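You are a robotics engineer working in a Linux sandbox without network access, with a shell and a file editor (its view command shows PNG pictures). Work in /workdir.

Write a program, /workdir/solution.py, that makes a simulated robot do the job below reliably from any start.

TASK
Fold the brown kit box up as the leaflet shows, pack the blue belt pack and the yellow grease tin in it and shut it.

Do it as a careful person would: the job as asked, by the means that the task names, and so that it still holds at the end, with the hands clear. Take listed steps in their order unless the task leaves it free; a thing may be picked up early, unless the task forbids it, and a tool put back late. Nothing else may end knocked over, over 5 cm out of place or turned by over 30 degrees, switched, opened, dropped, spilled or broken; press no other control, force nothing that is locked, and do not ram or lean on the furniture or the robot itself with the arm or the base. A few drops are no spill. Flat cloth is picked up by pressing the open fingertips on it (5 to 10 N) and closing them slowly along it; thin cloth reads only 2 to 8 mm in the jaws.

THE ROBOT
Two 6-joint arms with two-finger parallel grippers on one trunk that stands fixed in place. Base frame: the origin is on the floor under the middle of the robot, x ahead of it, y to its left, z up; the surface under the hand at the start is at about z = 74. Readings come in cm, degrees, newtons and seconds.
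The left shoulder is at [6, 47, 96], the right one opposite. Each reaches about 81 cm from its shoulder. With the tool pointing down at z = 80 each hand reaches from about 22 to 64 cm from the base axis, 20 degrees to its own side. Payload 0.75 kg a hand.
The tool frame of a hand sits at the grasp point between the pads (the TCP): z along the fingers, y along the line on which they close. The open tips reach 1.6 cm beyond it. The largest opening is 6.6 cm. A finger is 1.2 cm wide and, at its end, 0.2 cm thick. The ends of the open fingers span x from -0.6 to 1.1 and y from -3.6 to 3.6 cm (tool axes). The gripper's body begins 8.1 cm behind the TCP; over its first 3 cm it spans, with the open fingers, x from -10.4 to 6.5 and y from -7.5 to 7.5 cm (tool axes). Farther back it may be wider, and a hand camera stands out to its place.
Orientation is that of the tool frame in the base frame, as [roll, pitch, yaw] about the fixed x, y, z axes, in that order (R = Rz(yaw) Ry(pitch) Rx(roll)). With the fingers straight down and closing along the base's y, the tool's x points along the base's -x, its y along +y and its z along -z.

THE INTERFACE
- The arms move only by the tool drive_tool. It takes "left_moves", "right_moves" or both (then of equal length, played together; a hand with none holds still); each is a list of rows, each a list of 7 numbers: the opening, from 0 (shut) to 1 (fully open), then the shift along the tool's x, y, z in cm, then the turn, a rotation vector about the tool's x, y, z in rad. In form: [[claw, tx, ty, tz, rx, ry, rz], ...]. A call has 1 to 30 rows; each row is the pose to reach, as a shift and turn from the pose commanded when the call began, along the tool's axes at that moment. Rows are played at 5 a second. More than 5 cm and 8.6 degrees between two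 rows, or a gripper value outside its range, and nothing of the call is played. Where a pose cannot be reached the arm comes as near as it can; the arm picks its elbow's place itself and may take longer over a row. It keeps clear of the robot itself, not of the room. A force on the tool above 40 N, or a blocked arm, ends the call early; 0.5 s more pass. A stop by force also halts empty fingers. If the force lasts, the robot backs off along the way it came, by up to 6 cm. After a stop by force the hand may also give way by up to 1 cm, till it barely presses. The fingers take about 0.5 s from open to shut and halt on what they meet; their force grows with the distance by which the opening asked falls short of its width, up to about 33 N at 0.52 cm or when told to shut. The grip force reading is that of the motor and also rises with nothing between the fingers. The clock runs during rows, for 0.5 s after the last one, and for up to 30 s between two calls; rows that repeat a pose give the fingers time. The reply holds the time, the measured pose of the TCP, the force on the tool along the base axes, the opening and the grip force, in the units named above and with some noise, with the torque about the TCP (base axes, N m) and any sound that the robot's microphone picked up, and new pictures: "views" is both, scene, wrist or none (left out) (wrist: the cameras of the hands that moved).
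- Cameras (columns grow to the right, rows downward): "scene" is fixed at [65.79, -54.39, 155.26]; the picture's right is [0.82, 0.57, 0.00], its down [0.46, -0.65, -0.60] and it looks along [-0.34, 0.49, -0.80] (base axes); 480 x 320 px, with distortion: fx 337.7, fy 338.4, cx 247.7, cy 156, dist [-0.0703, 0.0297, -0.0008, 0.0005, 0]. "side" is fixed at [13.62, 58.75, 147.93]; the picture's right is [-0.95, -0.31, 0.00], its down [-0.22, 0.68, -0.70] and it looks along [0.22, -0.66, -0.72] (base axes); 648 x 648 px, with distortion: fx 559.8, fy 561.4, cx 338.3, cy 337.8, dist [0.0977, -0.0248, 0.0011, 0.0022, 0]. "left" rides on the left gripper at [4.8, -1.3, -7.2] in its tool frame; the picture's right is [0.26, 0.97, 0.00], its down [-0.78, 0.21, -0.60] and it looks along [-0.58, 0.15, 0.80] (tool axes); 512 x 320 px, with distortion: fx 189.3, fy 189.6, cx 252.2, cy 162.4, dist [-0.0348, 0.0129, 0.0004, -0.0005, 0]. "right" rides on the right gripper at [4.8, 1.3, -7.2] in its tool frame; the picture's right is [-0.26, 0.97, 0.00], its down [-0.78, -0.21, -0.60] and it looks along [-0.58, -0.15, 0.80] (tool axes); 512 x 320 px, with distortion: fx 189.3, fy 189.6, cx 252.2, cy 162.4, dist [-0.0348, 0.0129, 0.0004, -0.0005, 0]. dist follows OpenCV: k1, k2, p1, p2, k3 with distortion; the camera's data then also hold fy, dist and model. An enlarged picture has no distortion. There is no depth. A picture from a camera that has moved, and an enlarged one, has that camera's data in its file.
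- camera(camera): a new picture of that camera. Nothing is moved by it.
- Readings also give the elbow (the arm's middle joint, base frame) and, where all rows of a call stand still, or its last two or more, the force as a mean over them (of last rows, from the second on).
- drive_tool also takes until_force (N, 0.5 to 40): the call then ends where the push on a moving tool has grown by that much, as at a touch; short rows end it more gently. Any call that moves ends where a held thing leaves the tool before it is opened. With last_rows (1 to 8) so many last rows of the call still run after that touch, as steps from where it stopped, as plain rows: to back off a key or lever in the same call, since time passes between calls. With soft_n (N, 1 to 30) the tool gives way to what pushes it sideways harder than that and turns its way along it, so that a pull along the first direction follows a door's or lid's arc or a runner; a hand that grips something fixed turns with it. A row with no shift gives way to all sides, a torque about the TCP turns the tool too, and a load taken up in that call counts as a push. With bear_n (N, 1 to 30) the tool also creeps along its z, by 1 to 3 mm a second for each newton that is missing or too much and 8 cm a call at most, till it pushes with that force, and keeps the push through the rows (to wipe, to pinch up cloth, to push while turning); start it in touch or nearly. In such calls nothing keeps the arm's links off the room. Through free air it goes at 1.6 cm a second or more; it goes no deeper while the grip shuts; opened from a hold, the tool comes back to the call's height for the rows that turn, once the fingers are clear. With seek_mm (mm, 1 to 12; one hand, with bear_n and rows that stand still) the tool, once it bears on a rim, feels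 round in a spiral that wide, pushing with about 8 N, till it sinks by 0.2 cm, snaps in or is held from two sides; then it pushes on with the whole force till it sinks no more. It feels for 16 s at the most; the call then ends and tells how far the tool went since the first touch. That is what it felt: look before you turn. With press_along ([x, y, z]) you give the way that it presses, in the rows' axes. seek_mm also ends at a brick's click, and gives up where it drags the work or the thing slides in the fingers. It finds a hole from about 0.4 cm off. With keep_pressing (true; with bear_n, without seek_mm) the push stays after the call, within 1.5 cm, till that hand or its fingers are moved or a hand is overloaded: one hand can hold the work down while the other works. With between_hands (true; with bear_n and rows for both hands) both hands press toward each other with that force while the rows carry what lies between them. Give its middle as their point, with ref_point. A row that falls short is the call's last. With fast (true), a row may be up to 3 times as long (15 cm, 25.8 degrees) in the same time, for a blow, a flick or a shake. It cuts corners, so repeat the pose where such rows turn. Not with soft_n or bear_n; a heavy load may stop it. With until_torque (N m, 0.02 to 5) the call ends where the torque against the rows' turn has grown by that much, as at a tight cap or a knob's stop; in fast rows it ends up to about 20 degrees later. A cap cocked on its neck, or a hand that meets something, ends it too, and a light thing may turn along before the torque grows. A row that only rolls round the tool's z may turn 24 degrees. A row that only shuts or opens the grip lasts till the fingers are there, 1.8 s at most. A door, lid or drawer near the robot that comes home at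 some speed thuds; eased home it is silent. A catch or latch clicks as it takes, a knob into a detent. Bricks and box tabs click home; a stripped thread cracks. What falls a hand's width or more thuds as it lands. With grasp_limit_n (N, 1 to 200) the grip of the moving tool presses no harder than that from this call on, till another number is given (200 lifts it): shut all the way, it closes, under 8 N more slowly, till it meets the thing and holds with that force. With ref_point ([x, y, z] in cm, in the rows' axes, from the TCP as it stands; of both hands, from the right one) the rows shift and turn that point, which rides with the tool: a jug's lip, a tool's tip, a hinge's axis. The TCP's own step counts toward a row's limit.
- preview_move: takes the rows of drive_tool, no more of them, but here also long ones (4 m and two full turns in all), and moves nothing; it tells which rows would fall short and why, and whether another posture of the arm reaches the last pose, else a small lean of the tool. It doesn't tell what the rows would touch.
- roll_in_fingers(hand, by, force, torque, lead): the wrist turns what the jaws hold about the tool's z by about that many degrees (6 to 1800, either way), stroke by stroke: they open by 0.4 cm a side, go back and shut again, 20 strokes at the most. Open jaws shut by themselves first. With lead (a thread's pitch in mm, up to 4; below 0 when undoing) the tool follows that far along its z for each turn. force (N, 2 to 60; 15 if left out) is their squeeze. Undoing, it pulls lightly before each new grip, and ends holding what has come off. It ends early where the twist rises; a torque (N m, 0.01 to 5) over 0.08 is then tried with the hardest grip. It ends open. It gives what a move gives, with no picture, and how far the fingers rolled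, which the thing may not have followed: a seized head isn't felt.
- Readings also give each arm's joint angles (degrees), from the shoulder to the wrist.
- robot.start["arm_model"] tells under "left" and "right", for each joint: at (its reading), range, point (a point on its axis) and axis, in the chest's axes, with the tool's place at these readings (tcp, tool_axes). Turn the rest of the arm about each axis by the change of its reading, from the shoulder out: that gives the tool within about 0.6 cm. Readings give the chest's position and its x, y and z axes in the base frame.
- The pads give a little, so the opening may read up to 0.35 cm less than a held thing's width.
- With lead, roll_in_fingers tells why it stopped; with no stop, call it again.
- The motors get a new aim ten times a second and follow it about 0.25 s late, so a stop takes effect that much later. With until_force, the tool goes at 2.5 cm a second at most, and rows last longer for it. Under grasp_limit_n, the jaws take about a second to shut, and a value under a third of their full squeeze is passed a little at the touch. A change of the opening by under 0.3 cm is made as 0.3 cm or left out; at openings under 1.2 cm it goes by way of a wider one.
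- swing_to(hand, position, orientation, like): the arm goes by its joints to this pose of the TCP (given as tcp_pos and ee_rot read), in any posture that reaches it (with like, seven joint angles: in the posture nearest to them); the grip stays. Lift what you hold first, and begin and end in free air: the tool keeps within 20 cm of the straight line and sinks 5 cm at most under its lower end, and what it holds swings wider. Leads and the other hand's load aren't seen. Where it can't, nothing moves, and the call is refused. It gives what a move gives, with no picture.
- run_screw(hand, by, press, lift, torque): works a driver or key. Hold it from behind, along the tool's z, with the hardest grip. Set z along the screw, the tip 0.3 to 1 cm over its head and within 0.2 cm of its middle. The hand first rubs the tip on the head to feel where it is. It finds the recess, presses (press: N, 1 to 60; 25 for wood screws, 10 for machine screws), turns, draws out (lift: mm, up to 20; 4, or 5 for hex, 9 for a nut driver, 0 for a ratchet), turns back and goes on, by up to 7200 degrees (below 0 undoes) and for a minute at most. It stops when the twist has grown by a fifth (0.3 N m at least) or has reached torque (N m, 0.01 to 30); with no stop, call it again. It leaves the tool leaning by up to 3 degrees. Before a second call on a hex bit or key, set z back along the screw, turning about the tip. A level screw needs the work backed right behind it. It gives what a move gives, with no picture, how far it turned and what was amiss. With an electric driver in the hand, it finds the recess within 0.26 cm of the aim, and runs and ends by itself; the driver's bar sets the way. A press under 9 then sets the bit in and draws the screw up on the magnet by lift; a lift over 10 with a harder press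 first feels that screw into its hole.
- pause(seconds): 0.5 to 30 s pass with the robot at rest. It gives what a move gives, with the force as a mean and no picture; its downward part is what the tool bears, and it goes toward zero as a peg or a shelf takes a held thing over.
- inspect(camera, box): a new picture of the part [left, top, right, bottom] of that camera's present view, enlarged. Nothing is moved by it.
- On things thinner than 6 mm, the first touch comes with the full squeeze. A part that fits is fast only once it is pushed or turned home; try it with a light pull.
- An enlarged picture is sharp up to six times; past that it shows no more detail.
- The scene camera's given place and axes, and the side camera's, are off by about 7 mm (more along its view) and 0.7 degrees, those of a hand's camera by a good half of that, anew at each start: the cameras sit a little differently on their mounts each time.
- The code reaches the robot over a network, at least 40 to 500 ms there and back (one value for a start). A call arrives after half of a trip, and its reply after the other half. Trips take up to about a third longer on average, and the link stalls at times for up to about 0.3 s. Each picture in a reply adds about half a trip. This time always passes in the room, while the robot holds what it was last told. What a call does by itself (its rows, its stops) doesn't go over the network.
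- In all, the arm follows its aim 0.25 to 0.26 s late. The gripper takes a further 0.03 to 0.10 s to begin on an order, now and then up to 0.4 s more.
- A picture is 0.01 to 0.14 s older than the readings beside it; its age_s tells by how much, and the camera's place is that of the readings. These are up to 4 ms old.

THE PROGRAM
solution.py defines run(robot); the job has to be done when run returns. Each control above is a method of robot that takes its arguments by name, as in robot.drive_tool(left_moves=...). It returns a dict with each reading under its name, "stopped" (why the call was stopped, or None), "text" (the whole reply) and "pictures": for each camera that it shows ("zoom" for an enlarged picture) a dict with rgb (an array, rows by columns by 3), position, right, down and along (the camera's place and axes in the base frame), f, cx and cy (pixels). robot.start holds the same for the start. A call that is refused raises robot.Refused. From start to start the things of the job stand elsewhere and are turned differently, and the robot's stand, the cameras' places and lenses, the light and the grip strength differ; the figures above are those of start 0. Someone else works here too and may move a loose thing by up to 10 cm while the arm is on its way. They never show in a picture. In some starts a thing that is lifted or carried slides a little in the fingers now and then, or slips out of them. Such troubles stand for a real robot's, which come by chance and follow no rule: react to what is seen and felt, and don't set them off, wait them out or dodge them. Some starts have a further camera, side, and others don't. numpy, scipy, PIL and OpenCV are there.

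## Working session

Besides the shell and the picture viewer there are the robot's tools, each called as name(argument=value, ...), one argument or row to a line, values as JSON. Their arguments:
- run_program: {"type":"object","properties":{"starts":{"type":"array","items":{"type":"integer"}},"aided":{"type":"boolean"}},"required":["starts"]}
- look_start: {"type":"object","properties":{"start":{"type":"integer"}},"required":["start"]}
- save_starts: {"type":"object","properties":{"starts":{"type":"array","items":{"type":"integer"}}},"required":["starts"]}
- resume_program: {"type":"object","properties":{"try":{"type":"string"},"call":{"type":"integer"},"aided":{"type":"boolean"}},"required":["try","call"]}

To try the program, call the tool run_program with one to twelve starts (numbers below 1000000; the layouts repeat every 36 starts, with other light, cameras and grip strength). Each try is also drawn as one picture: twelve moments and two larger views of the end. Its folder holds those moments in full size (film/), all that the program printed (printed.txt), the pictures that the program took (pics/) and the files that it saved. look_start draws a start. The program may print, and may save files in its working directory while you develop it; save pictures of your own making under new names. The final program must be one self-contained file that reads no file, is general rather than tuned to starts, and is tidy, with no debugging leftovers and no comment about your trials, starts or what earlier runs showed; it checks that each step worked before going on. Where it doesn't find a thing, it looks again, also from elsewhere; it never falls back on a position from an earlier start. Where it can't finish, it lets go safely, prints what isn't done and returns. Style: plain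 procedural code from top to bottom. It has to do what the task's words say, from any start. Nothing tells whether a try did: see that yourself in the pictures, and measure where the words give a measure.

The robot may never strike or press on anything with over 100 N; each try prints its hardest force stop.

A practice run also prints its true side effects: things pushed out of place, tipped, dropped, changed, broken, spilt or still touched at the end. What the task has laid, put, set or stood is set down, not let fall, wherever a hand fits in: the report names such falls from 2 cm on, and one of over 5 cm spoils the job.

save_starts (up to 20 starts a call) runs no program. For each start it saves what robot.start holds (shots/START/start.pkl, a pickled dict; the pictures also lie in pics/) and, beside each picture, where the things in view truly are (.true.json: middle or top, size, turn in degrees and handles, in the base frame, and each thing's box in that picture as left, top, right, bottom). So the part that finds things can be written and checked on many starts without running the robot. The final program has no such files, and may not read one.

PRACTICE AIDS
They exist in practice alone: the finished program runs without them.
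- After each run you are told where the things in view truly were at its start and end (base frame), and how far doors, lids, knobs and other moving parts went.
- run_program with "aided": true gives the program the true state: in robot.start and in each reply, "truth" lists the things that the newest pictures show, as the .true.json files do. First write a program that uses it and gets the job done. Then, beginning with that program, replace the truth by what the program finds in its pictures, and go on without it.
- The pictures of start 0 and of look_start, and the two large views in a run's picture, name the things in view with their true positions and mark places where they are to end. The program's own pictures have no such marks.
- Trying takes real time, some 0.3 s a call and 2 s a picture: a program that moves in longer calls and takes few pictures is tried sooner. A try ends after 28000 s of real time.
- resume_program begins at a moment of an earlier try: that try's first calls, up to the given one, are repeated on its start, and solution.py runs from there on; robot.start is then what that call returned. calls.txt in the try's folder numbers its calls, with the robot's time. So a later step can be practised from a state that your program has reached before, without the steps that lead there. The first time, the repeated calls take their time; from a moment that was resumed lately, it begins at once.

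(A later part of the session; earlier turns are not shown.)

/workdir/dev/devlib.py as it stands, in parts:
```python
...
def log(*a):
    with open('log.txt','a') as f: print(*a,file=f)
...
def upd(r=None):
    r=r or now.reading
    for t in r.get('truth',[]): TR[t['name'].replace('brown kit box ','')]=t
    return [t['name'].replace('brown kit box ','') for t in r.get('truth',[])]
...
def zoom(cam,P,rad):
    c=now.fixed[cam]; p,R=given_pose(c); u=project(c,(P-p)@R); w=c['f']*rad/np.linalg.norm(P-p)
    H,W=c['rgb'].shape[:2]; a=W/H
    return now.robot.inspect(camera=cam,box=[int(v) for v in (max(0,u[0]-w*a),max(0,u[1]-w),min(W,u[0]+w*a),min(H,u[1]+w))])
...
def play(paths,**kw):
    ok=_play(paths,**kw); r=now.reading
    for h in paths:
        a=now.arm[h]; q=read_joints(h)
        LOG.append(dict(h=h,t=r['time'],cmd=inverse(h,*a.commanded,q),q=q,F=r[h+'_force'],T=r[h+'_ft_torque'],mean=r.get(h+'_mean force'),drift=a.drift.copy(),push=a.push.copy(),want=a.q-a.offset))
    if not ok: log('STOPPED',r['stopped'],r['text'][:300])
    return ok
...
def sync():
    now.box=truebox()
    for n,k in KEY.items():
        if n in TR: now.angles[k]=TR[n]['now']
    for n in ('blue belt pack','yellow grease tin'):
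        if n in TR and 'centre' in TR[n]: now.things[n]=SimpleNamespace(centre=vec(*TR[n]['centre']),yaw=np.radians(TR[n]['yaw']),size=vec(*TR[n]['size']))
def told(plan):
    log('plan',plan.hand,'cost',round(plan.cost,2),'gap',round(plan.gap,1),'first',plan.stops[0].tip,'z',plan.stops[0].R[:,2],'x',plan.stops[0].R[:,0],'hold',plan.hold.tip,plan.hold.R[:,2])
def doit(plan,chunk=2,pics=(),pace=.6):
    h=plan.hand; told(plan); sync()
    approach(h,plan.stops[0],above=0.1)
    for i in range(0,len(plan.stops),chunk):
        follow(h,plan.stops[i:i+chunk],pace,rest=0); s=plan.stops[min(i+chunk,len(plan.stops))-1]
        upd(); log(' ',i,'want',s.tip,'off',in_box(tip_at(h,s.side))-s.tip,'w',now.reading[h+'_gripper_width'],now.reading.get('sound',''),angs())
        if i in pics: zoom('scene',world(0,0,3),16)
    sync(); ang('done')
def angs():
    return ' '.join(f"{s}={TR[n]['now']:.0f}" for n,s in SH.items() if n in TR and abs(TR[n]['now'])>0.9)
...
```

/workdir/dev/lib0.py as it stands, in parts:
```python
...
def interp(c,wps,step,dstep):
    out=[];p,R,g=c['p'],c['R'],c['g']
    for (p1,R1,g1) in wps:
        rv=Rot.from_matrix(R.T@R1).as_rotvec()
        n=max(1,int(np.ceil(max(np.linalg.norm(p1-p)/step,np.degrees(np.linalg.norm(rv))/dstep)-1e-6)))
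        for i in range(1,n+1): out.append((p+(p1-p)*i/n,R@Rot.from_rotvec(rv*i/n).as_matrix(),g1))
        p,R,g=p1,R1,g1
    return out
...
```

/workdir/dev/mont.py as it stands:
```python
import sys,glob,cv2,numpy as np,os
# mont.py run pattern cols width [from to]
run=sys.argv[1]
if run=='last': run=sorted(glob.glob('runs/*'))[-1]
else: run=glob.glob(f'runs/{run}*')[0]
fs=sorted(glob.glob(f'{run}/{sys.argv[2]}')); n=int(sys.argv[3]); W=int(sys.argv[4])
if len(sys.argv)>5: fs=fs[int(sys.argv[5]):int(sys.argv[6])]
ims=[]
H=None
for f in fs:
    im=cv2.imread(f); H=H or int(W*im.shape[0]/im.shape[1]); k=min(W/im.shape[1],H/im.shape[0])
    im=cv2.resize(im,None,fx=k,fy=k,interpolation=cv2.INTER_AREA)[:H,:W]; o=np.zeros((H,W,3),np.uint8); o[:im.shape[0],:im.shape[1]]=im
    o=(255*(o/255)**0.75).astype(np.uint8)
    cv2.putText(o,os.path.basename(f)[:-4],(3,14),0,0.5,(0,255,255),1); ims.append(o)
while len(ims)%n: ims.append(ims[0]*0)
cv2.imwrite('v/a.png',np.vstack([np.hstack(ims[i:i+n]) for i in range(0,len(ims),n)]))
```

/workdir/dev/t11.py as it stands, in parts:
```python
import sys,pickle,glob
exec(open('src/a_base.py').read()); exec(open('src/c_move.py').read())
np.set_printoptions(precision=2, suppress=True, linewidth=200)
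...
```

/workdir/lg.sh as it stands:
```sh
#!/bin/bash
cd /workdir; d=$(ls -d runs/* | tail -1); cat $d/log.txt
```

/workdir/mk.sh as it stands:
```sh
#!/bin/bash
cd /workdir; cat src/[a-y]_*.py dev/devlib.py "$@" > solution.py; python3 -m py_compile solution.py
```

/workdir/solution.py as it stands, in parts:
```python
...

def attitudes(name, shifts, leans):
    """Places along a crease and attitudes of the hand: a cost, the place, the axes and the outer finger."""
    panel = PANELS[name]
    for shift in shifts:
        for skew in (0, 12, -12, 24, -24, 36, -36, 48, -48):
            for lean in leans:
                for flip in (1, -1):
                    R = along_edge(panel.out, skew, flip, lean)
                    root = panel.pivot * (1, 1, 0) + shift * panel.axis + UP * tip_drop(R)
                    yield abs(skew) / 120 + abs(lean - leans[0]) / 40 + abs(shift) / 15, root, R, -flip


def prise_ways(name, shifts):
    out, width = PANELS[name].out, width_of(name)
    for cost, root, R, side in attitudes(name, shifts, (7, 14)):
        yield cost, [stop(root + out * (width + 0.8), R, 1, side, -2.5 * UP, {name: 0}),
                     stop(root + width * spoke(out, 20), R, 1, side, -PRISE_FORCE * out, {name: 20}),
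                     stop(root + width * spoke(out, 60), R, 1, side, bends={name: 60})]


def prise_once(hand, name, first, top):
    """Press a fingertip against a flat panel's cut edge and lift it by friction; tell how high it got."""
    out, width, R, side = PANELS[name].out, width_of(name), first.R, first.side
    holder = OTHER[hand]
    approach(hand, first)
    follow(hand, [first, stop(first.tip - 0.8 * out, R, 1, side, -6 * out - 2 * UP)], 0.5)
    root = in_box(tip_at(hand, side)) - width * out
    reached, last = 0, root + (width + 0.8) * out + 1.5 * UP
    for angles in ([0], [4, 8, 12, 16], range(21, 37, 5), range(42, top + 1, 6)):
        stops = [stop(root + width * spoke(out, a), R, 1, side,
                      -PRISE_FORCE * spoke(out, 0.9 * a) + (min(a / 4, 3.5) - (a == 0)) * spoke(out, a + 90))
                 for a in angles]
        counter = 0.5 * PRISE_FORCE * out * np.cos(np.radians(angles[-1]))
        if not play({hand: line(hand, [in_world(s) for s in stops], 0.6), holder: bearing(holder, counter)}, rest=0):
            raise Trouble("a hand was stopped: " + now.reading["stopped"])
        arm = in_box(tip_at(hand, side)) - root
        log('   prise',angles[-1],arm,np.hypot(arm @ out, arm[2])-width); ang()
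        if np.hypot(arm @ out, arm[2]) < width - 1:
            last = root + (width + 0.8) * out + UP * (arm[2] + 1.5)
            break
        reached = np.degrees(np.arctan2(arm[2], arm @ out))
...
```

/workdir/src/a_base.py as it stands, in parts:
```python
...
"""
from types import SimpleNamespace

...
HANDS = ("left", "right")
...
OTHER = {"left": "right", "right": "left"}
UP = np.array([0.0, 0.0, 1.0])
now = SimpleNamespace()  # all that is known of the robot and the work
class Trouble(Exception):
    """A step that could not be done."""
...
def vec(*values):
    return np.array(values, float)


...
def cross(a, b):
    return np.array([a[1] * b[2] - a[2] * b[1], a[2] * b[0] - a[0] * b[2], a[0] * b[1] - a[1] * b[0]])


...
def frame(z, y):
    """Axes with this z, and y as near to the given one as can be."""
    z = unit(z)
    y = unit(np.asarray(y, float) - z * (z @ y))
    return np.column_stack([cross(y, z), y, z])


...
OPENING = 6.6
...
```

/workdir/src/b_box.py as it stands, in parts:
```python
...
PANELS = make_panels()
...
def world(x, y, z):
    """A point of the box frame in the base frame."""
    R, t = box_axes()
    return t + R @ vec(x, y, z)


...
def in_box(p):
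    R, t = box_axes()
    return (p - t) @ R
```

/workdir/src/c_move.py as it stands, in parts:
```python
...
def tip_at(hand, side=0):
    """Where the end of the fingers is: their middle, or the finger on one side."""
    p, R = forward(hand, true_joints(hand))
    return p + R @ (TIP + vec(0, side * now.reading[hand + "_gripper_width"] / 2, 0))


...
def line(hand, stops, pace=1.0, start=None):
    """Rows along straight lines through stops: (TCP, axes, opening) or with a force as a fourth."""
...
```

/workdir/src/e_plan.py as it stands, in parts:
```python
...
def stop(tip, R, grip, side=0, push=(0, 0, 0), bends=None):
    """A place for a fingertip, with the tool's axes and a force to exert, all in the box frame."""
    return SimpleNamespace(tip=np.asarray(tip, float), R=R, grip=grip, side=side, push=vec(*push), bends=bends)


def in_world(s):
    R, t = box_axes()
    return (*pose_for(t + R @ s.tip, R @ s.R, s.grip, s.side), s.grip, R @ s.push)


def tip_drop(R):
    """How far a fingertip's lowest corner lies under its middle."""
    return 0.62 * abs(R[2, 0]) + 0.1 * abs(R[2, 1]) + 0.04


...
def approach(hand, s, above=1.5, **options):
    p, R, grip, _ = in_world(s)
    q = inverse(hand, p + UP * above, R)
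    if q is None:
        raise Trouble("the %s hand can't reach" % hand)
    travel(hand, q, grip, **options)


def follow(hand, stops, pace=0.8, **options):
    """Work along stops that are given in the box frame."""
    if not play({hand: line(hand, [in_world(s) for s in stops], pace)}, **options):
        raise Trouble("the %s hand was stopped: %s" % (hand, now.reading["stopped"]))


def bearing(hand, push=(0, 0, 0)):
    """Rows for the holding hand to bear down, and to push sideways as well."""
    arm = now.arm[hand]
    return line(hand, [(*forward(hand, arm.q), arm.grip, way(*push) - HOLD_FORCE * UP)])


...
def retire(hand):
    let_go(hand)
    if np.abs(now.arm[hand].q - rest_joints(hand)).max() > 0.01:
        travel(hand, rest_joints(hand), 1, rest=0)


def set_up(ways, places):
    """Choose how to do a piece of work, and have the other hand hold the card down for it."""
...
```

```bash
cd /workdir; cat > src/g_fold.py <<'E'
# ---------------------------------------------------------------- folding

PRISE_FORCE = 12


def along_edge(out, skew, flip, lean):
    """Axes for a hand whose fingers close across an edge: tilted along it by skew, and outward by lean."""
    skew, lean = np.radians([skew, lean])
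    down = -np.sin(lean) * out - np.cos(lean) * UP
    return frame(np.cos(skew) * down + np.sin(skew) * cross(UP, out), flip * (np.sin(lean) * UP - np.cos(lean) * out))


def spoke(out, angle):
    return out * np.cos(np.radians(angle)) + UP * np.sin(np.radians(angle))


def width_of(name):
    panel = PANELS[name]
    return ((panel.outline - panel.pivot[:2]) @ panel.out[:2]).max()


def lift_ways(name, shifts, most):
    """Lift a flat panel by its edge and turn it well past upright, so that it springs back to about there."""
    panel, width = PANELS[name], width_of(name)
    out = panel.out
    for shift, skew, lean, side in product(shifts, (0, 12, -12, 24, -24, 36, -36, 48, -48), (7, 14), (1, -1)):
        R = along_edge(out, skew, -side, lean)
        root = panel.pivot * (1, 1, 0) + shift * panel.axis + UP * tip_drop(R)

        def at(radius, angle, rise, push=(0, 0, 0), bends=None):
            return stop(root + radius * spoke(out, angle) + UP * rise, R, 1, side, push, bends)

        stops = [at(width + 0.8, 0, 0, -2.5 * UP, {name: 0}), at(width, 20, 0, -PRISE_FORCE * out, {name: 20}),
                 at(width, 66, -0.6, -5 * out), at(width, 78, -1.1, -4 * out)]
        if name == "inner":  # this takes the front wall up with it
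            stops += [at(-y, 0, 4.0, -4 * out) for y in (0.6, 2.2, 3.8)]
            stops += [at(-5.8, 0, 4.0, -5 * out, {"front": 90, "top": 12, "inner": 12}), at(-1, 0, 4.5),
                      at(2, 0, 7), at(2, 0, 11, bends={"front": 45, "top": 12, "inner": 12})]
        else:
            stops.append(at(width, 90, -1.4, -3 * out, {name: 90}))
            stops += [at(width - 1.6, a, 0.6 * np.sin(np.radians(a - 90)), 4 * spoke(out, a + 90),
                         {name: a} if a == most else None) for a in np.linspace(90, most, 6)[1:]]
            stops += [at(width, most - 25, 0.6), at(width, 115, 2.2, bends={name: 90})]
        yield abs(skew) / 120 + (lean - 7) / 40 + abs(shift) / 15, stops


def prise(hand, name, first):
    """Press a fingertip against a flat panel's cut edge and lift it by friction; tell whether it came."""
    out, width, R, side = PANELS[name].out, width_of(name), first.R, first.side
    holder = OTHER[hand]
    approach(hand, first)
    follow(hand, [first, stop(first.tip - 0.8 * out, R, 1, side, -6 * out - 2 * UP)], 0.5)
    root = in_box(tip_at(hand, side)) - width * out
    for angles in ([0], [4, 8, 12, 16], [21, 26, 31, 36], [42, 48, 54]):
        stops = [stop(root + width * spoke(out, a), R, 1, side,
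                      -PRISE_FORCE * spoke(out, 0.9 * a) + (min(a / 4, 3.5) - (a == 0)) * spoke(out, a + 90))
                 for a in angles]
        counter = 0.5 * PRISE_FORCE * out * np.cos(np.radians(angles[-1]))
        if not play({hand: line(hand, [in_world(s) for s in stops], 0.6), holder: bearing(holder, counter)}, rest=0):
            raise Trouble("a hand was stopped: " + now.reading["stopped"])
        here = in_box(tip_at(hand, side))
        spoke_now = here - root
        log('   prise',angles[-1],spoke_now,np.hypot(spoke_now @ out, spoke_now[2])-width); upd(); log('    ',angs())
        if np.hypot(spoke_now @ out, spoke_now[2]) < width - 1:
            clear = root + (width + 0.8) * out + UP * (spoke_now[2] + 1.5)
            back = [in_world(stop(p, R, 1, side)) for p in (here + 0.3 * (clear - here), clear)]
            play({hand: line(hand, back), holder: bearing(holder)}, rest=0)
            return False
    return True


def lift(name, shifts, places, most=150):
    plan = set_up(lift_ways(name, shifts, most), places); told(plan); sync()
    for _ in range(4):
        if prise(plan.hand, name, plan.stops[0]):
            play({OTHER[plan.hand]: bearing(OTHER[plan.hand])}, rest=0)
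            plan.stops=plan.stops[2:]
            doit(plan,go=False)
            return
        sync()
    raise Trouble("a panel can't be lifted")


def ear_ways(name):
    """One finger sweeps the ear round its crease; then both squeeze it against the side."""
    _, s, end = name
    out, crease = vec(s, 0, 0), vec(9.15 * s, 7.32 * end, 0)
    for skew, lean, flip in product((24, 36, 48), (0, 12, -12), (1, -1)):
        if lean < 0 and skew < 30:
            continue
        R = along_edge(out, -skew * s * end, flip, lean)
        low = crease + UP * (1.2 + tip_drop(R))
        stops = []
        for angle, radius, grip in ((-50, 5.6, 0), (0, 4, 0), (30, 3.6, 1), (60, 3.4, 1), (90, 3.4, 1),
                                    (115, 3.6, 1), (135, 4, 1)):
            a = np.radians(angle)
            stops.append(stop(low + radius * vec(-s * np.sin(a), end * np.cos(a), 0), R, grip, flip,
                              bends={name: max(angle, 0)} if angle in (-50, 30, 115) else None))
        R = along_edge(out, -skew * s * end, flip, 0)
        middle = low + vec(-0.2 * s, -4.2 * end, 0)
        touch = {name: 180, ("side", s): 90}
        stops += [stop(middle, R, 0.7), stop(middle, R, 0.2), stop(middle, R, 0.09, bends=touch),
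                  stop(middle, R, 0.09), stop(middle, R, 0.4), stop(middle - R[:, 2] * 6, R, 0.4, bends=touch)]
        yield abs(skew - 36) / 120 + abs(lean - 3) / 40, stops


def roll_ways():
    """Turn the inner wall over the ears with one finger while the other backs the front wall; then squeeze."""
    out = vec(0, -1, 0)
    for skew, flip in product((0, 12, -12, 24, -24), (1, -1)):
        def at(y, z, lean, width, push=(0, 0), bends=None):
            R = along_edge(out, skew, flip, lean)
            return stop((0, y, z + tip_drop(R)), R, width / OPENING, flip, (0, *push),
                        bends and dict(zip(("front", "top", "inner"), bends)))

        yield abs(skew) / 60, [
            at(-15, 4.6, 28, 0, bends=(45, 12, 12)), at(-11.5, 4.8, 28, 0, (3, 1)),
            at(-8.0, 5.4, 28, 0, (5, 0), (90, 12, 12)),
            at(-8.0, 6.8, 28, 0, (4, 0)), at(-7.0, 7.8, 25, 5.4, (3, 0)), at(-5.4, 8.0, 25, 5.4, (2, -1)),
            at(-3.9, 7.2, 25, 5.4, (2, -2)), at(-3.2, 5.8, 25, 5.2, (3, -3), (90, 45, 45)),
            at(-3.5, 4.0, 14, 4.5, (2, -3)), at(-4.3, 2.6, 0, 3.5, (0, -2)), at(-5.6, 1.8, 0, 2.2),
            at(-6.9, 1.5, 0, 0.9, bends=(90, 90, 90)), at(-7.1, 1.5, 0, 0.5), at(-6.3, 1.5, 0, 2.2),
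            at(-6.3, 7, 0, 2.2, bends=(90, 90, 90))]


FLOOR_PLACES = [(x, y) for x in (-6, -4, -2, 0, 2, 4, 6) for y in (-6, -3, 0, 3, 6)]


E
python3 - <<'E'
s=open('src/a_base.py').read()
s=s.replace("from types import","from itertools import product\nfrom types import")
open('src/a_base.py','w').write(s)
s=open('dev/devlib.py').read()
s=s.replace("""def doit(plan,chunk=2,pics=(),pace=.6):
    h=plan.hand; told(plan); sync()
    approach(h,plan.stops[0],above=0.1)""","""def doit(plan,chunk=2,pics=(),pace=.6,go=True):
    h=plan.hand
    if go: told(plan); sync(); approach(h,plan.stops[0],above=0.1)""")
s=s.replace("    c=now.fixed[cam];","    if cam not in now.fixed: now.fixed[cam]=now.robot.camera(camera=cam)['pictures'][cam]\n    c=now.fixed[cam];")
s=s.replace("now.reading.get('sound','')","[l for l in now.reading['text'].split('\\n') if 'click' in l or 'sound' in l or 'hear' in l]")
open('dev/devlib.py','w').write(s)
E
cat > dev/e17.py <<'E'
INIT={'left side':71,'right side':73,'left front ear':96,'right front ear':97,'right back ear':99}
def exp():
    for k in ('left','right'): retire(k)
    sync()
    doit(set_up(ear_ways(('ear',-1,1)),[(x,y,0) for x,y in FLOOR_PLACES]),chunk=3)
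    for k in HANDS: retire(k)
    sync()
    log('MARK',now.reading['time'])
    lift('inner',(0,-2,2),[(x,y,abs(x)/6) for x,y in FLOOR_PLACES if abs(x)<3])
    log('MARK',now.reading['time'])
    doit(set_up(roll_ways(),[(x,y,abs(x)/6) for x,y in FLOOR_PLACES if y>0]),chunk=1,pics=(2,6,9))
    for k in HANDS: retire(k)
    zoom('scene',world(0,0,3),16)
E
./mk.sh dev/e17.py
```

```text
(no output)
```

resume_program(
  try="020_start25",
  call=73,
  aided=true,
)

```text
start 25: the program ran to its end; ended at 313 s after 56 calls; force stops 0; side effects: none; picture: runs/023_start25/film.png
truly, at the start (base frame, cm): brown kit box middle [39.1, 0.1, 74.1], turned 5.0 degrees; blue belt pack middle [40.2, -23.3, 75.0], turned -13.0 degrees; brown kit box inside top [39.1, 0.2, 74.3], turned 5.0 degrees; yellow grease tin middle [42.7, -32.7, 75.0], turned 32.0 degrees; brown kit box back wall middle [38.2, 10.3, 74.1], turned to -0.0 degrees (shut 90.0, open 0.0); brown kit box left side middle [27.4, -1.0, 74.1], turned to 0.0 degrees (shut 90.0, open 0.0); brown kit box left back ear middle [26.4, 9.2, 74.1], turned to 0.0 degrees (shut 90.0, open 0.0); brown kit box front wall middle [40.1, -10.2, 74.1], turned to -0.0 degrees (shut 90.0, open 0.0); brown kit box lid middle [37.3, 20.1, 74.1], turned to 0.0 degrees (shut 90.0, open 0.0); brown kit box right side middle [50.9, 1.2, 74.1], turned to 0.0 degrees (shut 90.0, open 0.0); brown kit box right back ear middle [49.9, 11.4, 74.1], turned to 0.0 degrees (shut 90.0, open 0.0); brown kit box left front ear middle [28.3, -11.2, 74.1], turned to -0.0 degrees (shut 90.0, open 0.0); brown kit box left lid wing middle [26.5, 19.4, 74.1], turned to 0.0 degrees (shut 90.0, open 0.0); brown kit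 box wall top middle [40.4, -13.2, 74.1], turned to -0.0 degrees (shut 90.0, open 0.0); brown kit box inner wall middle [40.6, -16.1, 74.1], turned to -0.0 degrees (shut 90.0, open 0.0); brown kit box right lid wing middle [47.9, 21.4, 74.1], turned to 0.0 degrees (shut 90.0, open 0.0)
truly, at the end (base frame, cm): brown kit box middle [39.4, 0.5, 74.1], turned 11.0 degrees; blue belt pack middle [40.2, -23.3, 75.0], turned -13.0 degrees; brown kit box inside top [39.3, 0.7, 74.3], turned 11.0 degrees; yellow grease tin middle [42.7, -32.7, 75.0], turned 32.0 degrees; brown kit box lid flap middle [34.0, 29.5, 74.2], turned to 0.0 degrees (shut 90.0, open 0.0); brown kit box lid middle [35.7, 20.3, 74.2], turned to -0.3 degrees (shut 90.0, open 0.0); brown kit box left lid wing middle [25.1, 18.6, 74.2], turned to 0.0 degrees (shut 90.0, open 0.0); brown kit box right lid wing middle [46.2, 22.6, 74.2], turned to 0.0 degrees (shut 90.0, open 0.0); brown kit box inner wall middle [42.1, -14.2, 76.6], turned to 40.3 degrees (shut 90.0, open 0.0); brown kit box left front ear middle [33.5, -7.7, 77.6], turned to 96.0 degrees (shut 90.0, open 0.0); brown kit box wall top middle [41.8, -12.6, 74.3], turned to 18.0 degrees (shut 90.0, open 0.0); brown kit box back wall middle [37.5, 10.7, 74.2], turned to 0.2 degrees (shut 90.0, open 0.0); brown kit box left back ear middle [30.9, 6.3, 77.6], turned to 92.4 degrees (shut 90.0, open 0.0); brown kit box right back ear middle [45.1, 8.9, 77.6], turned to 91.9 degrees (shut 90.0, open 0.0); brown kit box front wall middle [41.3, -9.6, 74.1], turned to -0.0 degrees (shut 90.0, open 0.0); brown kit box right front ear middle [47.8, -5.0, 77.6], turned to 96.4 degrees (shut 90.0, open 0.0)
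truly, parts that move: brown kit box back wall turns from 90 (shut) to 0 (open) degrees: -0 at the start, -0 to 0.3 on the way, 0.2 at the end; brown kit box left side turns from 90 (shut) to 0 (open) degrees: 0 at the start, 0 to 82.5 on the way, 71 at the end; brown kit box left back ear turns from 90 (shut) to 0 (open) degrees: 0 at the start, -1 to 168.8 on the way, 92.4 at the end; brown kit box front wall turns from 90 (shut) to 0 (open) degrees: -0 at the start, -0.1 to 4.9 on the way, -0 at the end; brown kit box lid turns from 90 (shut) to 0 (open) degrees: 0 at the start, -0.3 to 0 on the way, -0.3 at the end; brown kit box right side turns from 90 (shut) to 0 (open) degrees: 0 at the start, 0 to 73 on the way, 71.4 at the end; brown kit box right back ear turns from 90 (shut) to 0 (open) degrees: 0 at the start, 0 to 99.4 on the way, 91.9 at the end; brown kit box left front ear turns from 90 (shut) to 0 (open) degrees: -0 at the start, -0 to 96.2 on the way, 96 at the end
```

```bash
cd /workdir; ./lg.sh | cut -c1-170; python3 dev/mont.py last 'pics/*zoom.png' 2 560
```

```text
[38.9   0.4   0.14]
plan left cost 3.11 gap 7.7 first [-13.44  10.92   1.71] z [-0.14 -0.74 -0.65] x [-0.15  0.67 -0.73] hold [ 0.   -6.    0.41] [ 0.1   0.09 -0.99]
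  0 want [-7.35 10.44  1.71] off [0.1  0.13 0.2 ] w 6.59 [] LS=80 RS=72 LF=96 RF=96 LB=47 RB=92
  3 want [-5.89  5.8   1.71] off [0.08 0.19 0.09] w 6.59 [] LS=70 RS=72 LF=96 RF=96 LB=115 RB=92
  6 want [-8.95  3.12  1.71] off [-0.09 -0.19  0.1 ] w 1.31 [] LS=82 RS=72 LF=96 RF=96 LB=169 RB=92
  9 want [-8.95  3.12  1.71] off [-0.12 -0.22  0.1 ] w 2.66 [] LS=75 RS=72 LF=96 RF=96 LB=159 RB=92
  12 want [-8.95  7.58  5.73] off [ 0.03 -0.11  0.33] w 2.66 [] LS=72 RS=72 LF=96 RF=96 LB=94 RB=92
  T done [38.9, 0.3, 74.1] 8.0 0 LS=72 RS=72 LF=96 RF=96 LB=94 RB=92
MARK 251.0
plan right cost 1.24 gap 4.3 first [  2.   -19.65   0.05] z [ 0.    0.12 -0.99] x [-1.  0.  0.] hold [0.   6.   0.59] [-0.14 -0.51 -0.85]
   prise 0 [ 0.01 -5.2  -0.02] -0.014137095529423327
     LS=71 RS=72 LF=96 RF=96 LB=92 RB=92
   prise 16 [ 0.05 -5.08  1.39] 0.056600374246656315
     LS=71 RS=72 LF=96 RF=96 LB=92 RB=92 FW=4 WT=4 IW=4
   prise 36 [ 0.08 -4.67  2.72] 0.19895893954703592
     LS=71 RS=72 LF=96 RF=96 LB=92 RB=92 FW=5 WT=10 IW=10
   prise 54 [ 0.1 -4.2  3.6] 0.32402945336373534
     LS=71 RS=72 LF=96 RF=96 LB=92 RB=92 FW=5 WT=16 IW=15
  0 want [  2.   -14.72   4.05] off [ 0.71 -1.68  0.36] w 6.59 [] LS=71 RS=72 LF=96 RF=96 LB=92 RB=92 WT=37 IW=14
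  2 want [  2.   -11.44   4.05] off [1.06 0.52 1.19] w 6.59 [] LS=71 RS=71 LF=96 RF=96 LB=92 RB=92 WT=41 IW=74
  4 want [ 2.   -7.84  4.05] off [-0.55  1.25  0.28] w 6.59 [] LS=71 RS=71 LF=96 RF=96 LB=92 RB=92 WT=18 IW=40
  6 want [  2.   -15.64   7.05] off [-0.01  0.11 -0.02] w 6.59 [] LS=71 RS=71 LF=96 RF=96 LB=92 RB=92 WT=18 IW=40
  8 want [  2.   -15.64  11.05] off [0.12 0.11 0.  ] w 6.59 [] LS=71 RS=71 LF=96 RF=96 LB=92 RB=92 WT=18 IW=40
  T done [39.4, 0.6, 74.1] 11.0 0 LS=71 RS=71 LF=96 RF=96 LB=92 RB=92 WT=18 IW=40
MARK 280.2
plan right cost 0.02 gap 5.8 first [  0.   -15.     4.69] z [ 0.    0.47 -0.88] x [-1.  0.  0.] hold [0.   6.   0.59] [-0.14 -0.51 -0.85]
  0 want [  0.   -15.     4.69] off [ 0.1  -0.08 -0.2 ] w 0.0 [] LS=71 RS=71 LF=96 RF=96 LB=92 RB=92 WT=18 IW=40
  1 want [  0.   -11.5    4.89] off [-0.04  0.55  0.2 ] w 0.0 [] LS=71 RS=71 LF=96 RF=96 LB=92 RB=92 WT=18 IW=40
  2 want [ 0.   -8.    5.49] off [-0.47  1.06  0.17] w 0.0 [] LS=71 RS=71 LF=96 RF=96 LB=92 RB=92 WT=18 IW=40
  3 want [ 0.   -8.    6.89] off [-0.46  1.17  0.25] w 0.0 [] LS=71 RS=71 LF=96 RF=96 LB=92 RB=92 WT=18 IW=40
  4 want [ 0.   -7.    7.88] off [-0.3   0.66  0.13] w 5.38 [] LS=71 RS=71 LF=96 RF=96 LB=92 RB=92 WT=18 IW=40
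  5 want [ 0.   -5.4   8.08] off [-0.14  0.35  0.03] w 5.38 [] LS=71 RS=71 LF=96 RF=96 LB=92 RB=92 WT=18 IW=40
  6 want [ 0.   -3.9   7.28] off [-0.31  0.35 -0.11] w 5.38 [] LS=71 RS=71 LF=96 RF=96 LB=92 RB=92 WT=18 IW=40
  7 want [ 0.   -3.2   5.88] off [-0.45  0.54 -0.2 ] w 5.38 [] LS=71 RS=71 LF=96 RF=96 LB=92 RB=92 WT=18 IW=40
  8 want [ 0.   -3.5   4.06] off [-0.24  0.44 -0.2 ] w 4.67 [] LS=71 RS=71 LF=96 RF=96 LB=92 RB=92 WT=18 IW=40
  9 want [ 0.   -4.3   2.64] off [ 0.07 -0.19 -0.12] w 3.42 [] LS=71 RS=71 LF=96 RF=96 LB=92 RB=92 WT=18 IW=40
  10 want [ 0.   -5.6   1.84] off [ 0.03 -0.04 -0.1 ] w 2.21 [] LS=71 RS=71 LF=96 RF=96 LB=92 RB=92 WT=18 IW=40
  11 want [ 0.   -6.9   1.54] off [ 0.   -0.14 -0.05] w 0.8 [] LS=71 RS=71 LF=96 RF=96 LB=92 RB=92 WT=18 IW=40
  12 want [ 0.   -7.1   1.54] off [-0.09 -0.16 -0.  ] w 0.61 [] LS=71 RS=71 LF=96 RF=96 LB=92 RB=92 WT=18 IW=40
  13 want [ 0.   -6.3   1.54] off [-0.04 -0.23  0.01] w 2.21 [] LS=71 RS=71 LF=96 RF=96 LB=92 RB=92 WT=18 IW=40
  14 want [ 0.   -6.3   7.04] off [ 0.13  0.03 -0.03] w 2.21 [] LS=71 RS=71 LF=96 RF=96 LB=92 RB=92 WT=18 IW=40
  T done [39.4, 0.5, 74.1] 11.0 0 LS=71 RS=71 LF=96 RF=96 LB=92 RB=92 WT=18 IW=40
```

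```bash
cd /workdir; python3 - <<'E'
s=open('src/g_fold.py').read()
i=s.index('def lift_ways'); j=s.index('def ear_ways')
s=s[:i]+'''def attitudes(name, shifts, leans):
    """Places along a crease and attitudes of the hand: a cost, the place, the axes and the outer finger."""
    panel = PANELS[name]
    for shift, skew, lean, side in product(shifts, (0, 12, -12, 24, -24, 36, -36, 48, -48), leans, (1, -1)):
        R = along_edge(panel.out, skew, -side, lean)
        root = panel.pivot * (1, 1, 0) + shift * panel.axis + UP * tip_drop(R)
        yield abs(skew) / 120 + abs(lean - leans[0]) / 40 + abs(shift) / 15, root, R, side


def prise_ways(name, shifts):
    out, width = PANELS[name].out, width_of(name)
    for cost, root, R, side in attitudes(name, shifts, (7, 14)):
        yield cost, [stop(root + out * (width + 0.8), R, 1, side, -2.5 * UP, {name: 0}),
                     stop(root + width * spoke(out, 20), R, 1, side, -PRISE_FORCE * out, {name: 20}),
                     stop(root + width * spoke(out, 60), R, 1, side, bends={name: 60})]


def prise_once(hand, name, first, top):
    """Press a fingertip against a flat panel's cut edge and lift it by friction; tell how high it got."""
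    out, width, R, side = PANELS[name].out, width_of(name), first.R, first.side
    holder = OTHER[hand]
    approach(hand, first)
    follow(hand, [first, stop(first.tip - 0.8 * out, R, 1, side, -6 * out - 2 * UP)], 0.5)
    root = in_box(tip_at(hand, side)) - width * out
    reached = 0
    for angles in ([0], [4, 8, 12, 16], range(21, 37, 5), range(42, top + 1, 6)):
        stops = [stop(root + width * spoke(out, a), R, 1, side,
                      -PRISE_FORCE * np.interp(a, (45, 75), (1, 0.3)) * spoke(out, 0.9 * a)
                      + (min(a / 4, 3.5) - (a == 0)) * spoke(out, a + 90)) for a in angles]
        counter = 0.5 * PRISE_FORCE * out * np.cos(np.radians(angles[-1]))
        if not play({hand: line(hand, [in_world(s) for s in stops], 0.6), holder: bearing(holder, counter)}, rest=0):
            raise Trouble("a hand was stopped: " + now.reading["stopped"])
        here = in_box(tip_at(hand, side))
        along, high = (here - root) @ out, (here - root)[2]
        upd(); log('   prise',angles[-1],here-root,round(np.hypot(along,high)-width,2),angs())
        if np.hypot(along, high) < width - 1:
            break
        reached = np.degrees(np.arctan2(high, along))
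    clear = root + (width + 1.0) * out + UP * (high + 0.6)
    back = [in_world(stop(p, R, 1, side)) for p in (here + 0.3 * (clear - here), clear)]
    play({hand: line(hand, back), holder: bearing(holder)}, rest=0)
    return reached


def prise(name, shifts, places, top=48):
    plan = set_up(prise_ways(name, shifts), places); told(plan); sync()
    for _ in range(4):
        if prise_once(plan.hand, name, plan.stops[0], top) > 0.7 * top:
            sync()
            return
        sync()
    raise Trouble("a panel can't be lifted")


def crease_ways(name, shifts, most):
    """Get a finger under a lifted panel and turn it well past upright, so that it springs back to about there."""
    out, width = PANELS[name].out, width_of(name)
    for cost, root, R, side in attitudes(name, shifts, (10, 0, 22)):
        def at(radius, angle, rise, push=(0, 0, 0), bends=None):
            return stop(root + radius * spoke(out, angle) + UP * rise, R, 1, side, push, bends)

        stops = [at(width + 0.9, 0, 0.35, bends={})]
        stops += [at(width, a, -1.4, -3 * out, {name: a} if a == 90 else None) for a in range(20, 91, 14)]
        stops += [at(width - 1.6, a, 0.6 * np.sin(np.radians(a - 90)), 4 * spoke(out, a + 90),
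                     {name: a} if a == most else None) for a in np.linspace(90, most, 6)[1:]]
        yield cost, stops + [at(width, most - 25, 0.6), at(width, 115, 2.2, bends={name: 90})]


'''+s[j:]
s=s.replace("""            at(-15, 4.6, 28, 0, bends=(45, 12, 12)), at(-11.5, 4.8, 28, 0, (3, 1)),
""","""            at(-19.7, 0.6, 20, 0, bends=(0, 15, 15)), at(-17.5, 0.6, 28, 0), at(-15.2, 1.4, 28, 0, (2, 1)),
            at(-13.2, 3.0, 28, 0, (3, 2)), at(-10.8, 4.4, 28, 0, (4, 1)),
""")
open('src/g_fold.py','w').write(s)
E
grep -n " 25[01]\.[0-9] s" runs/023_start25/calls.txt
cat > dev/e17.py <<'E'
INIT={'left side':71,'right side':73,'left front ear':96,'right front ear':97,'right back ear':92,'left back ear':92}
def exp():
    prise('inner',(0,-2,2),[(x,y,abs(x)/6) for x,y in FLOOR_PLACES if abs(x)<3],top=84)
    log('MARK',now.reading['time'])
    doit(set_up(roll_ways(),[(x,y,abs(x)/6) for x,y in FLOOR_PLACES if y>0]),chunk=1,pics=(5,9,12))
    for k in HANDS: retire(k)
    zoom('scene',world(0,0,3),16)
E
./mk.sh dev/e17.py
```

```text
90:90 251.0 s drive_tool
```

resume_program(
  try="023_start25",
  call=90,
  aided=true,
)

```text
start 25: the program ran to its end; ended at 323 s after 44 calls; force stops 0; side effects: none; picture: runs/024_start25/film.png
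truly, at the start (base frame, cm): brown kit box middle [39.1, 0.1, 74.1], turned 5.0 degrees; blue belt pack middle [40.2, -23.3, 75.0], turned -13.0 degrees; brown kit box inside top [39.1, 0.2, 74.3], turned 5.0 degrees; yellow grease tin middle [42.7, -32.7, 75.0], turned 32.0 degrees; brown kit box back wall middle [38.2, 10.3, 74.1], turned to -0.0 degrees (shut 90.0, open 0.0); brown kit box left side middle [27.4, -1.0, 74.1], turned to 0.0 degrees (shut 90.0, open 0.0); brown kit box left back ear middle [26.4, 9.2, 74.1], turned to 0.0 degrees (shut 90.0, open 0.0); brown kit box front wall middle [40.1, -10.2, 74.1], turned to -0.0 degrees (shut 90.0, open 0.0); brown kit box lid middle [37.3, 20.1, 74.1], turned to 0.0 degrees (shut 90.0, open 0.0); brown kit box right side middle [50.9, 1.2, 74.1], turned to 0.0 degrees (shut 90.0, open 0.0); brown kit box right back ear middle [49.9, 11.4, 74.1], turned to 0.0 degrees (shut 90.0, open 0.0); brown kit box left front ear middle [28.3, -11.2, 74.1], turned to -0.0 degrees (shut 90.0, open 0.0); brown kit box left lid wing middle [26.5, 19.4, 74.1], turned to 0.0 degrees (shut 90.0, open 0.0); brown kit box wall top middle [40.4, -13.2, 74.1], turned to -0.0 degrees (shut 90.0, open 0.0); brown kit box inner wall middle [40.6, -16.1, 74.1], turned to -0.0 degrees (shut 90.0, open 0.0); brown kit box right lid wing middle [47.9, 21.4, 74.1], turned to 0.0 degrees (shut 90.0, open 0.0)
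truly, at the end (base frame, cm): brown kit box middle [38.7, 1.8, 74.1], turned 9.0 degrees; blue belt pack middle [40.2, -23.3, 75.0], turned -13.0 degrees; brown kit box inside top [38.7, 2.0, 74.3], turned 9.0 degrees; yellow grease tin middle [42.7, -32.7, 75.0], turned 32.0 degrees; brown kit box lid flap middle [34.3, 31.0, 74.2], turned to 0.0 degrees (shut 90.0, open 0.0); brown kit box lid middle [35.7, 21.7, 74.2], turned to -0.0 degrees (shut 90.0, open 0.0); brown kit box left lid wing middle [25.0, 20.5, 74.2], turned to 0.0 degrees (shut 90.0, open 0.0); brown kit box right lid wing middle [46.2, 23.7, 74.2], turned to 0.0 degrees (shut 90.0, open 0.0); brown kit box inner wall middle [40.2, -8.2, 81.6], turned to 6.2 degrees (shut 90.0, open 0.0); brown kit box back wall middle [37.2, 12.1, 74.2], turned to 0.0 degrees (shut 90.0, open 0.0); brown kit box left back ear middle [30.5, 7.9, 77.6], turned to 92.2 degrees (shut 90.0, open 0.0); brown kit box wall top middle [40.3, -8.8, 78.8], turned to 43.9 degrees (shut 90.0, open 0.0); brown kit box right back ear middle [44.7, 10.1, 77.6], turned to 91.7 degrees (shut 90.0, open 0.0); brown kit box left front ear middle [32.6, -6.2, 77.6], turned to 96.1 degrees (shut 90.0, open 0.0); brown kit box front wall middle [40.1, -7.3, 76.3], turned to 53.4 degrees (shut 90.0, open 0.0); brown kit box right front ear middle [46.9, -4.0, 77.6], turned to 96.5 degrees (shut 90.0, open 0.0)
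truly, parts that move: brown kit box back wall turns from 90 (shut) to 0 (open) degrees: -0 at the start, -0 to 0.2 on the way, 0 at the end; brown kit box left side turns from 90 (shut) to 0 (open) degrees: 0 at the start, 0 to 82.5 on the way, 71.1 at the end; brown kit box left back ear turns from 90 (shut) to 0 (open) degrees: 0 at the start, -1 to 168.8 on the way, 92.2 at the end; brown kit box front wall turns from 90 (shut) to 0 (open) degrees: -0 at the start, -0.1 to 95.6 on the way, 53.4 at the end; brown kit box lid turns from 90 (shut) to 0 (open) degrees: 0 at the start, -0.2 to 0 on the way, -0 at the end; brown kit box right side turns from 90 (shut) to 0 (open) degrees: 0 at the start, 0 to 81.6 on the way, 71.5 at the end; brown kit box right back ear turns from 90 (shut) to 0 (open) degrees: 0 at the start, 0 to 99.4 on the way, 91.7 at the end; brown kit box left front ear turns from 90 (shut) to 0 (open) degrees: -0 at the start, -0 to 134.1 on the way, 96.1 at the end
```

```bash
cd /workdir; ./lg.sh | sed 's/LB=9[0-9] RB=9[0-9]//' | cut -c1-170; python3 dev/mont.py last 'pics/*zoom.png' 2 560
```

```text
[38.9   0.3   0.14]
plan right cost 0.76 gap 4.0 first [  2.   -19.65   0.05] z [ 0.    0.12 -0.99] x [-1.  0.  0.] hold [0.   6.   0.43] [ 0.07 -0.12 -0.99]
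   prise 0 [ 0.01 -5.18 -0.02] -0.03 LS=71 RS=72 LF=96 RF=96 
   prise 16 [ 0.08 -5.06  1.4 ] 0.04 LS=71 RS=72 LF=96 RF=96  FW=4 WT=4 IW=4
   prise 36 [ 0.1  -4.64  2.79] 0.2 LS=71 RS=72 LF=96 RF=96  FW=5 WT=11 IW=10
   prise 84 [ 0.3  -0.65  5.67] 0.49 LS=71 RS=72 LF=96 RF=96  WT=63 IW=16
MARK 272.8
plan right cost 1.59 gap 4.7 first [  0.   -19.7    0.67] z [ 0.    0.34 -0.94] x [-1.  0.  0.] hold [0.   6.   0.42] [-0.14 -0.51 -0.85]
  0 want [  0.   -19.7    0.67] off [-0.19  0.05 -0.06] w 0.0 [] LS=71 RS=71 LF=96 RF=96  WT=28 IW=2
  1 want [  0.   -17.5    0.69] off [-0.08 -0.18 -0.13] w 0.0 [] LS=71 RS=71 LF=96 RF=96  WT=28 IW=2
  2 want [  0.   -15.2    1.49] off [ 0.32 -0.37 -0.09] w 0.0 [] LS=71 RS=71 LF=96 RF=96  WT=51 IW=9
  3 want [  0.   -13.2    3.09] off [ 0.31 -0.04  0.27] w 0.0 [] LS=71 RS=71 LF=96 RF=96  FW=14 WT=59 IW=11
  4 want [  0.   -10.8    4.49] off [ 0.52 -0.44  0.35] w 0.0 [] LS=71 RS=71 LF=96 RF=96  FW=31 WT=77 IW=11
  5 want [ 0.   -8.    5.49] off [0.52 0.29 0.55] w 0.0 [] LS=71 RS=71 LF=102 RF=102  FW=67 WT=82 IW=9
  6 want [ 0.   -8.    6.89] off [0.32 0.44 0.38] w 0.0 [] LS=71 RS=71 LF=96 RF=97  FW=67 WT=62 IW=6
  7 want [ 0.   -7.    7.88] off [0.   0.39 0.35] w 5.44 [] LS=71 RS=71 LF=96 RF=97  FW=62 WT=68 IW=7
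  8 want [ 0.   -5.4   8.08] off [ 0.06  0.03 -0.03] w 5.41 [] LS=71 RS=71 LF=96 RF=97  FW=69 WT=69 IW=7
  9 want [ 0.   -3.9   7.28] off [0.1  0.15 0.07] w 5.44 [] LS=72 RS=73 LF=107 RF=107  FW=81 WT=70 IW=8
  10 want [ 0.   -3.2   5.88] off [0.13 0.55 0.5 ] w 5.22 [] LS=78 RS=79 LF=128 RF=127  FW=94 WT=68 IW=8
  11 want [ 0.   -3.5   4.06] off [0.2  0.84 2.07] w 4.7 [] LS=80 RS=80 LF=130 RF=130  FW=95 WT=63 IW=15
  12 want [ 0.   -4.3   2.64] off [0.39 1.33 3.39] w 3.42 [] LS=80 RS=80 LF=132 RF=134  FW=96 WT=63 IW=16
  13 want [ 0.   -5.6   1.84] off [0.39 2.61 4.19] w 2.27 [] LS=81 RS=80 LF=133 RF=134  FW=95 WT=65 IW=15
  14 want [ 0.   -6.9   1.54] off [0.42 3.15 4.45] w 0.96 [] LS=81 RS=81 LF=134 RF=135  FW=95 WT=68 IW=12
  15 want [ 0.   -7.1   1.54] off [0.47 2.95 4.38] w 0.51 [] LS=82 RS=82 LF=134 RF=135  FW=95 WT=70 IW=11
  16 want [ 0.   -6.3   1.54] off [0.4  2.9  4.49] w 2.05 [] LS=82 RS=82 LF=129 RF=130  FW=88 WT=78 IW=9
  17 want [ 0.   -6.3   7.04] off [0.41 0.19 0.41] w 2.18 [] LS=71 RS=72 LF=96 RF=97  FW=66 WT=72 IW=12
  T done [39.1, 0.4, 74.1] 9.0 0 LS=71 RS=72 LF=96 RF=97  FW=66 WT=72 IW=12
```

View /workdir/v/a.png

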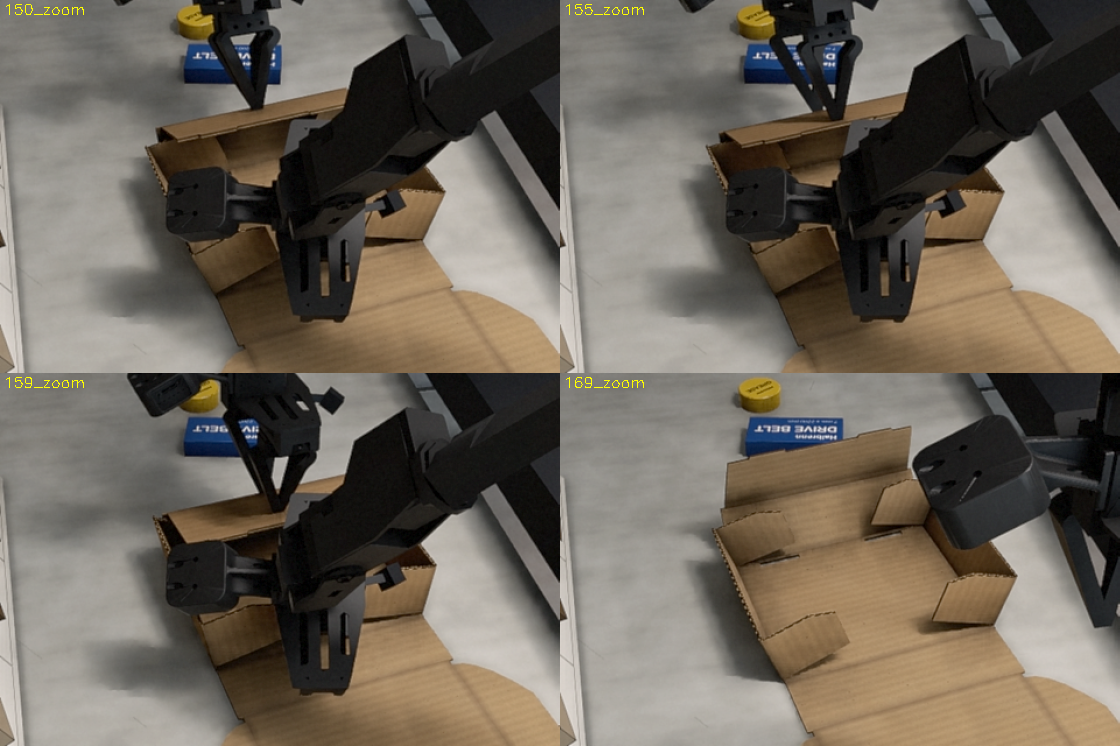

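```bash
cd /workdir; cat > dev/e18.py <<'E'
def exp():
    for s,trials in ((1,[(150,0),(150,0),(150,5),(150,15),(150,30),(150,30)]),(-1,[(165,0),(165,10),(180,0),(180,10),(180,30)])):
        n=('side',s)
        prise(n,(0,-3,3),[(x,y,abs(y)/6) for x,y in FLOOR_PLACES if abs(y)<4],top=48)
        for i,(most,T) in enumerate(trials):
            if i==0: plan=set_up(crease_ways(n,(0,),most),[(x,y,0) for x,y in FLOOR_PLACES]); told(plan); h=plan.hand; R0=plan.stops[0].R
            st=[w for c,w in crease_ways(n,(0,),most) if np.allclose(w[0].R,R0)][0]
            if i==0: approach(h,st[0],0.1); follow(h,st[:-2])
            else: follow(h,[stop(st[2].tip+6*UP,R0,1,st[0].side),st[3]]); follow(h,st[4:-2])
            upd(); a=angs()
            if T: now.robot.pause(seconds=T)
            follow(h,[st[-3]]); upd(); b=angs()
            follow(h,st[-2:]); upd(); c=angs()
            now.robot.pause(seconds=3); follow(h,st[-1:]); upd()
            log(most,T,'|',a,'|',b,'|',c,'|',angs())
            sync()
E
./mk.sh dev/e18.py
```

```text
(no output)
```

run_program(
  starts=[25],
  aided=true,
)

```text
start 25: the program ran to its end; ended at 407 s after 120 calls; force stops 0; side effects: kit box is still touched; picture: runs/025_start25/film.png
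truly, at the start (base frame, cm): brown kit box middle [39.1, 0.1, 74.1], turned 5.0 degrees; blue belt pack middle [40.2, -23.3, 75.0], turned -13.0 degrees; brown kit box inside top [39.1, 0.2, 74.3], turned 5.0 degrees; yellow grease tin middle [42.7, -32.7, 75.0], turned 32.0 degrees; brown kit box back wall middle [38.2, 10.3, 74.1], turned to -0.0 degrees (shut 90.0, open 0.0); brown kit box left side middle [27.4, -1.0, 74.1], turned to 0.0 degrees (shut 90.0, open 0.0); brown kit box left back ear middle [26.4, 9.2, 74.1], turned to 0.0 degrees (shut 90.0, open 0.0); brown kit box front wall middle [40.1, -10.2, 74.1], turned to -0.0 degrees (shut 90.0, open 0.0); brown kit box lid middle [37.3, 20.1, 74.1], turned to 0.0 degrees (shut 90.0, open 0.0); brown kit box right side middle [50.9, 1.2, 74.1], turned to 0.0 degrees (shut 90.0, open 0.0); brown kit box right back ear middle [49.9, 11.4, 74.1], turned to 0.0 degrees (shut 90.0, open 0.0); brown kit box left front ear middle [28.3, -11.2, 74.1], turned to -0.0 degrees (shut 90.0, open 0.0); brown kit box left lid wing middle [26.5, 19.4, 74.1], turned to 0.0 degrees (shut 90.0, open 0.0); brown kit box wall top middle [40.4, -13.2, 74.1], turned to -0.0 degrees (shut 90.0, open 0.0); brown kit box inner wall middle [40.6, -16.1, 74.1], turned to -0.0 degrees (shut 90.0, open 0.0); brown kit box right lid wing middle [47.9, 21.4, 74.1], turned to 0.0 degrees (shut 90.0, open 0.0)
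truly, at the end (base frame, cm): brown kit box middle [38.8, 0.9, 74.1], turned 10.0 degrees; blue belt pack middle [40.2, -23.3, 75.0], turned -13.0 degrees; brown kit box inside top [38.8, 1.0, 74.3], turned 10.0 degrees; yellow grease tin middle [42.7, -32.7, 75.0], turned 32.0 degrees; brown kit box back wall middle [37.1, 11.0, 74.2], turned to 0.2 degrees (shut 90.0, open 0.0); brown kit box right back ear middle [46.5, 12.6, 76.8], turned to -0.9 degrees (shut 90.0, open 0.0); brown kit box left side middle [30.1, -0.6, 76.8], turned to 96.2 degrees (shut 90.0, open 0.0); brown kit box right side middle [48.2, 2.4, 76.8], turned to 83.1 degrees (shut 90.0, open 0.0); brown kit box left front ear middle [29.6, -10.2, 77.0], turned to -44.7 degrees (shut 90.0, open 0.0); brown kit box front wall middle [40.5, -9.3, 74.2], turned to -0.0 degrees (shut 90.0, open 0.0); brown kit box lid middle [35.5, 20.7, 74.2], turned to -0.2 degrees (shut 90.0, open 0.0); brown kit box left back ear middle [26.5, 8.3, 77.0], turned to -44.7 degrees (shut 90.0, open 0.0); brown kit box right lid wing middle [46.0, 22.8, 74.2], turned to 0.0 degrees (shut 90.0, open 0.0); brown kit box wall top middle [41.0, -12.3, 74.2], turned to -0.0 degrees (shut 90.0, open 0.0); brown kit box right front ear middle [49.9, -7.7, 76.8], turned to -0.9 degrees (shut 90.0, open 0.0); brown kit box inner wall middle [41.5, -15.2, 74.2], turned to -0.0 degrees (shut 90.0, open 0.0)
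truly, parts that move: brown kit box back wall turns from 90 (shut) to 0 (open) degrees: -0 at the start, -0 to 0.2 on the way, 0.2 at the end; brown kit box left side turns from 90 (shut) to 0 (open) degrees: 0 at the start, 0 to 160.8 on the way, 96.2 at the end; brown kit box left back ear turns from 90 (shut) to 0 (open) degrees: 0 at the start, -78 to 0.1 on the way, -44.7 at the end; brown kit box front wall turns from 90 (shut) to 0 (open) degrees: -0 at the start, -0 to 0.1 on the way, -0 at the end; brown kit box lid turns from 90 (shut) to 0 (open) degrees: 0 at the start, -0.2 to 0 on the way, -0.2 at the end; brown kit box right side turns from 90 (shut) to 0 (open) degrees: 0 at the start, 0 to 139.9 on the way, 83.1 at the end; brown kit box right back ear turns from 90 (shut) to 0 (open) degrees: 0 at the start, -10.8 to 0 on the way, -0.9 at the end; brown kit box left front ear turns from 90 (shut) to 0 (open) degrees: -0 at the start, -78.1 to 0.1 on the way, -44.7 at the end
```

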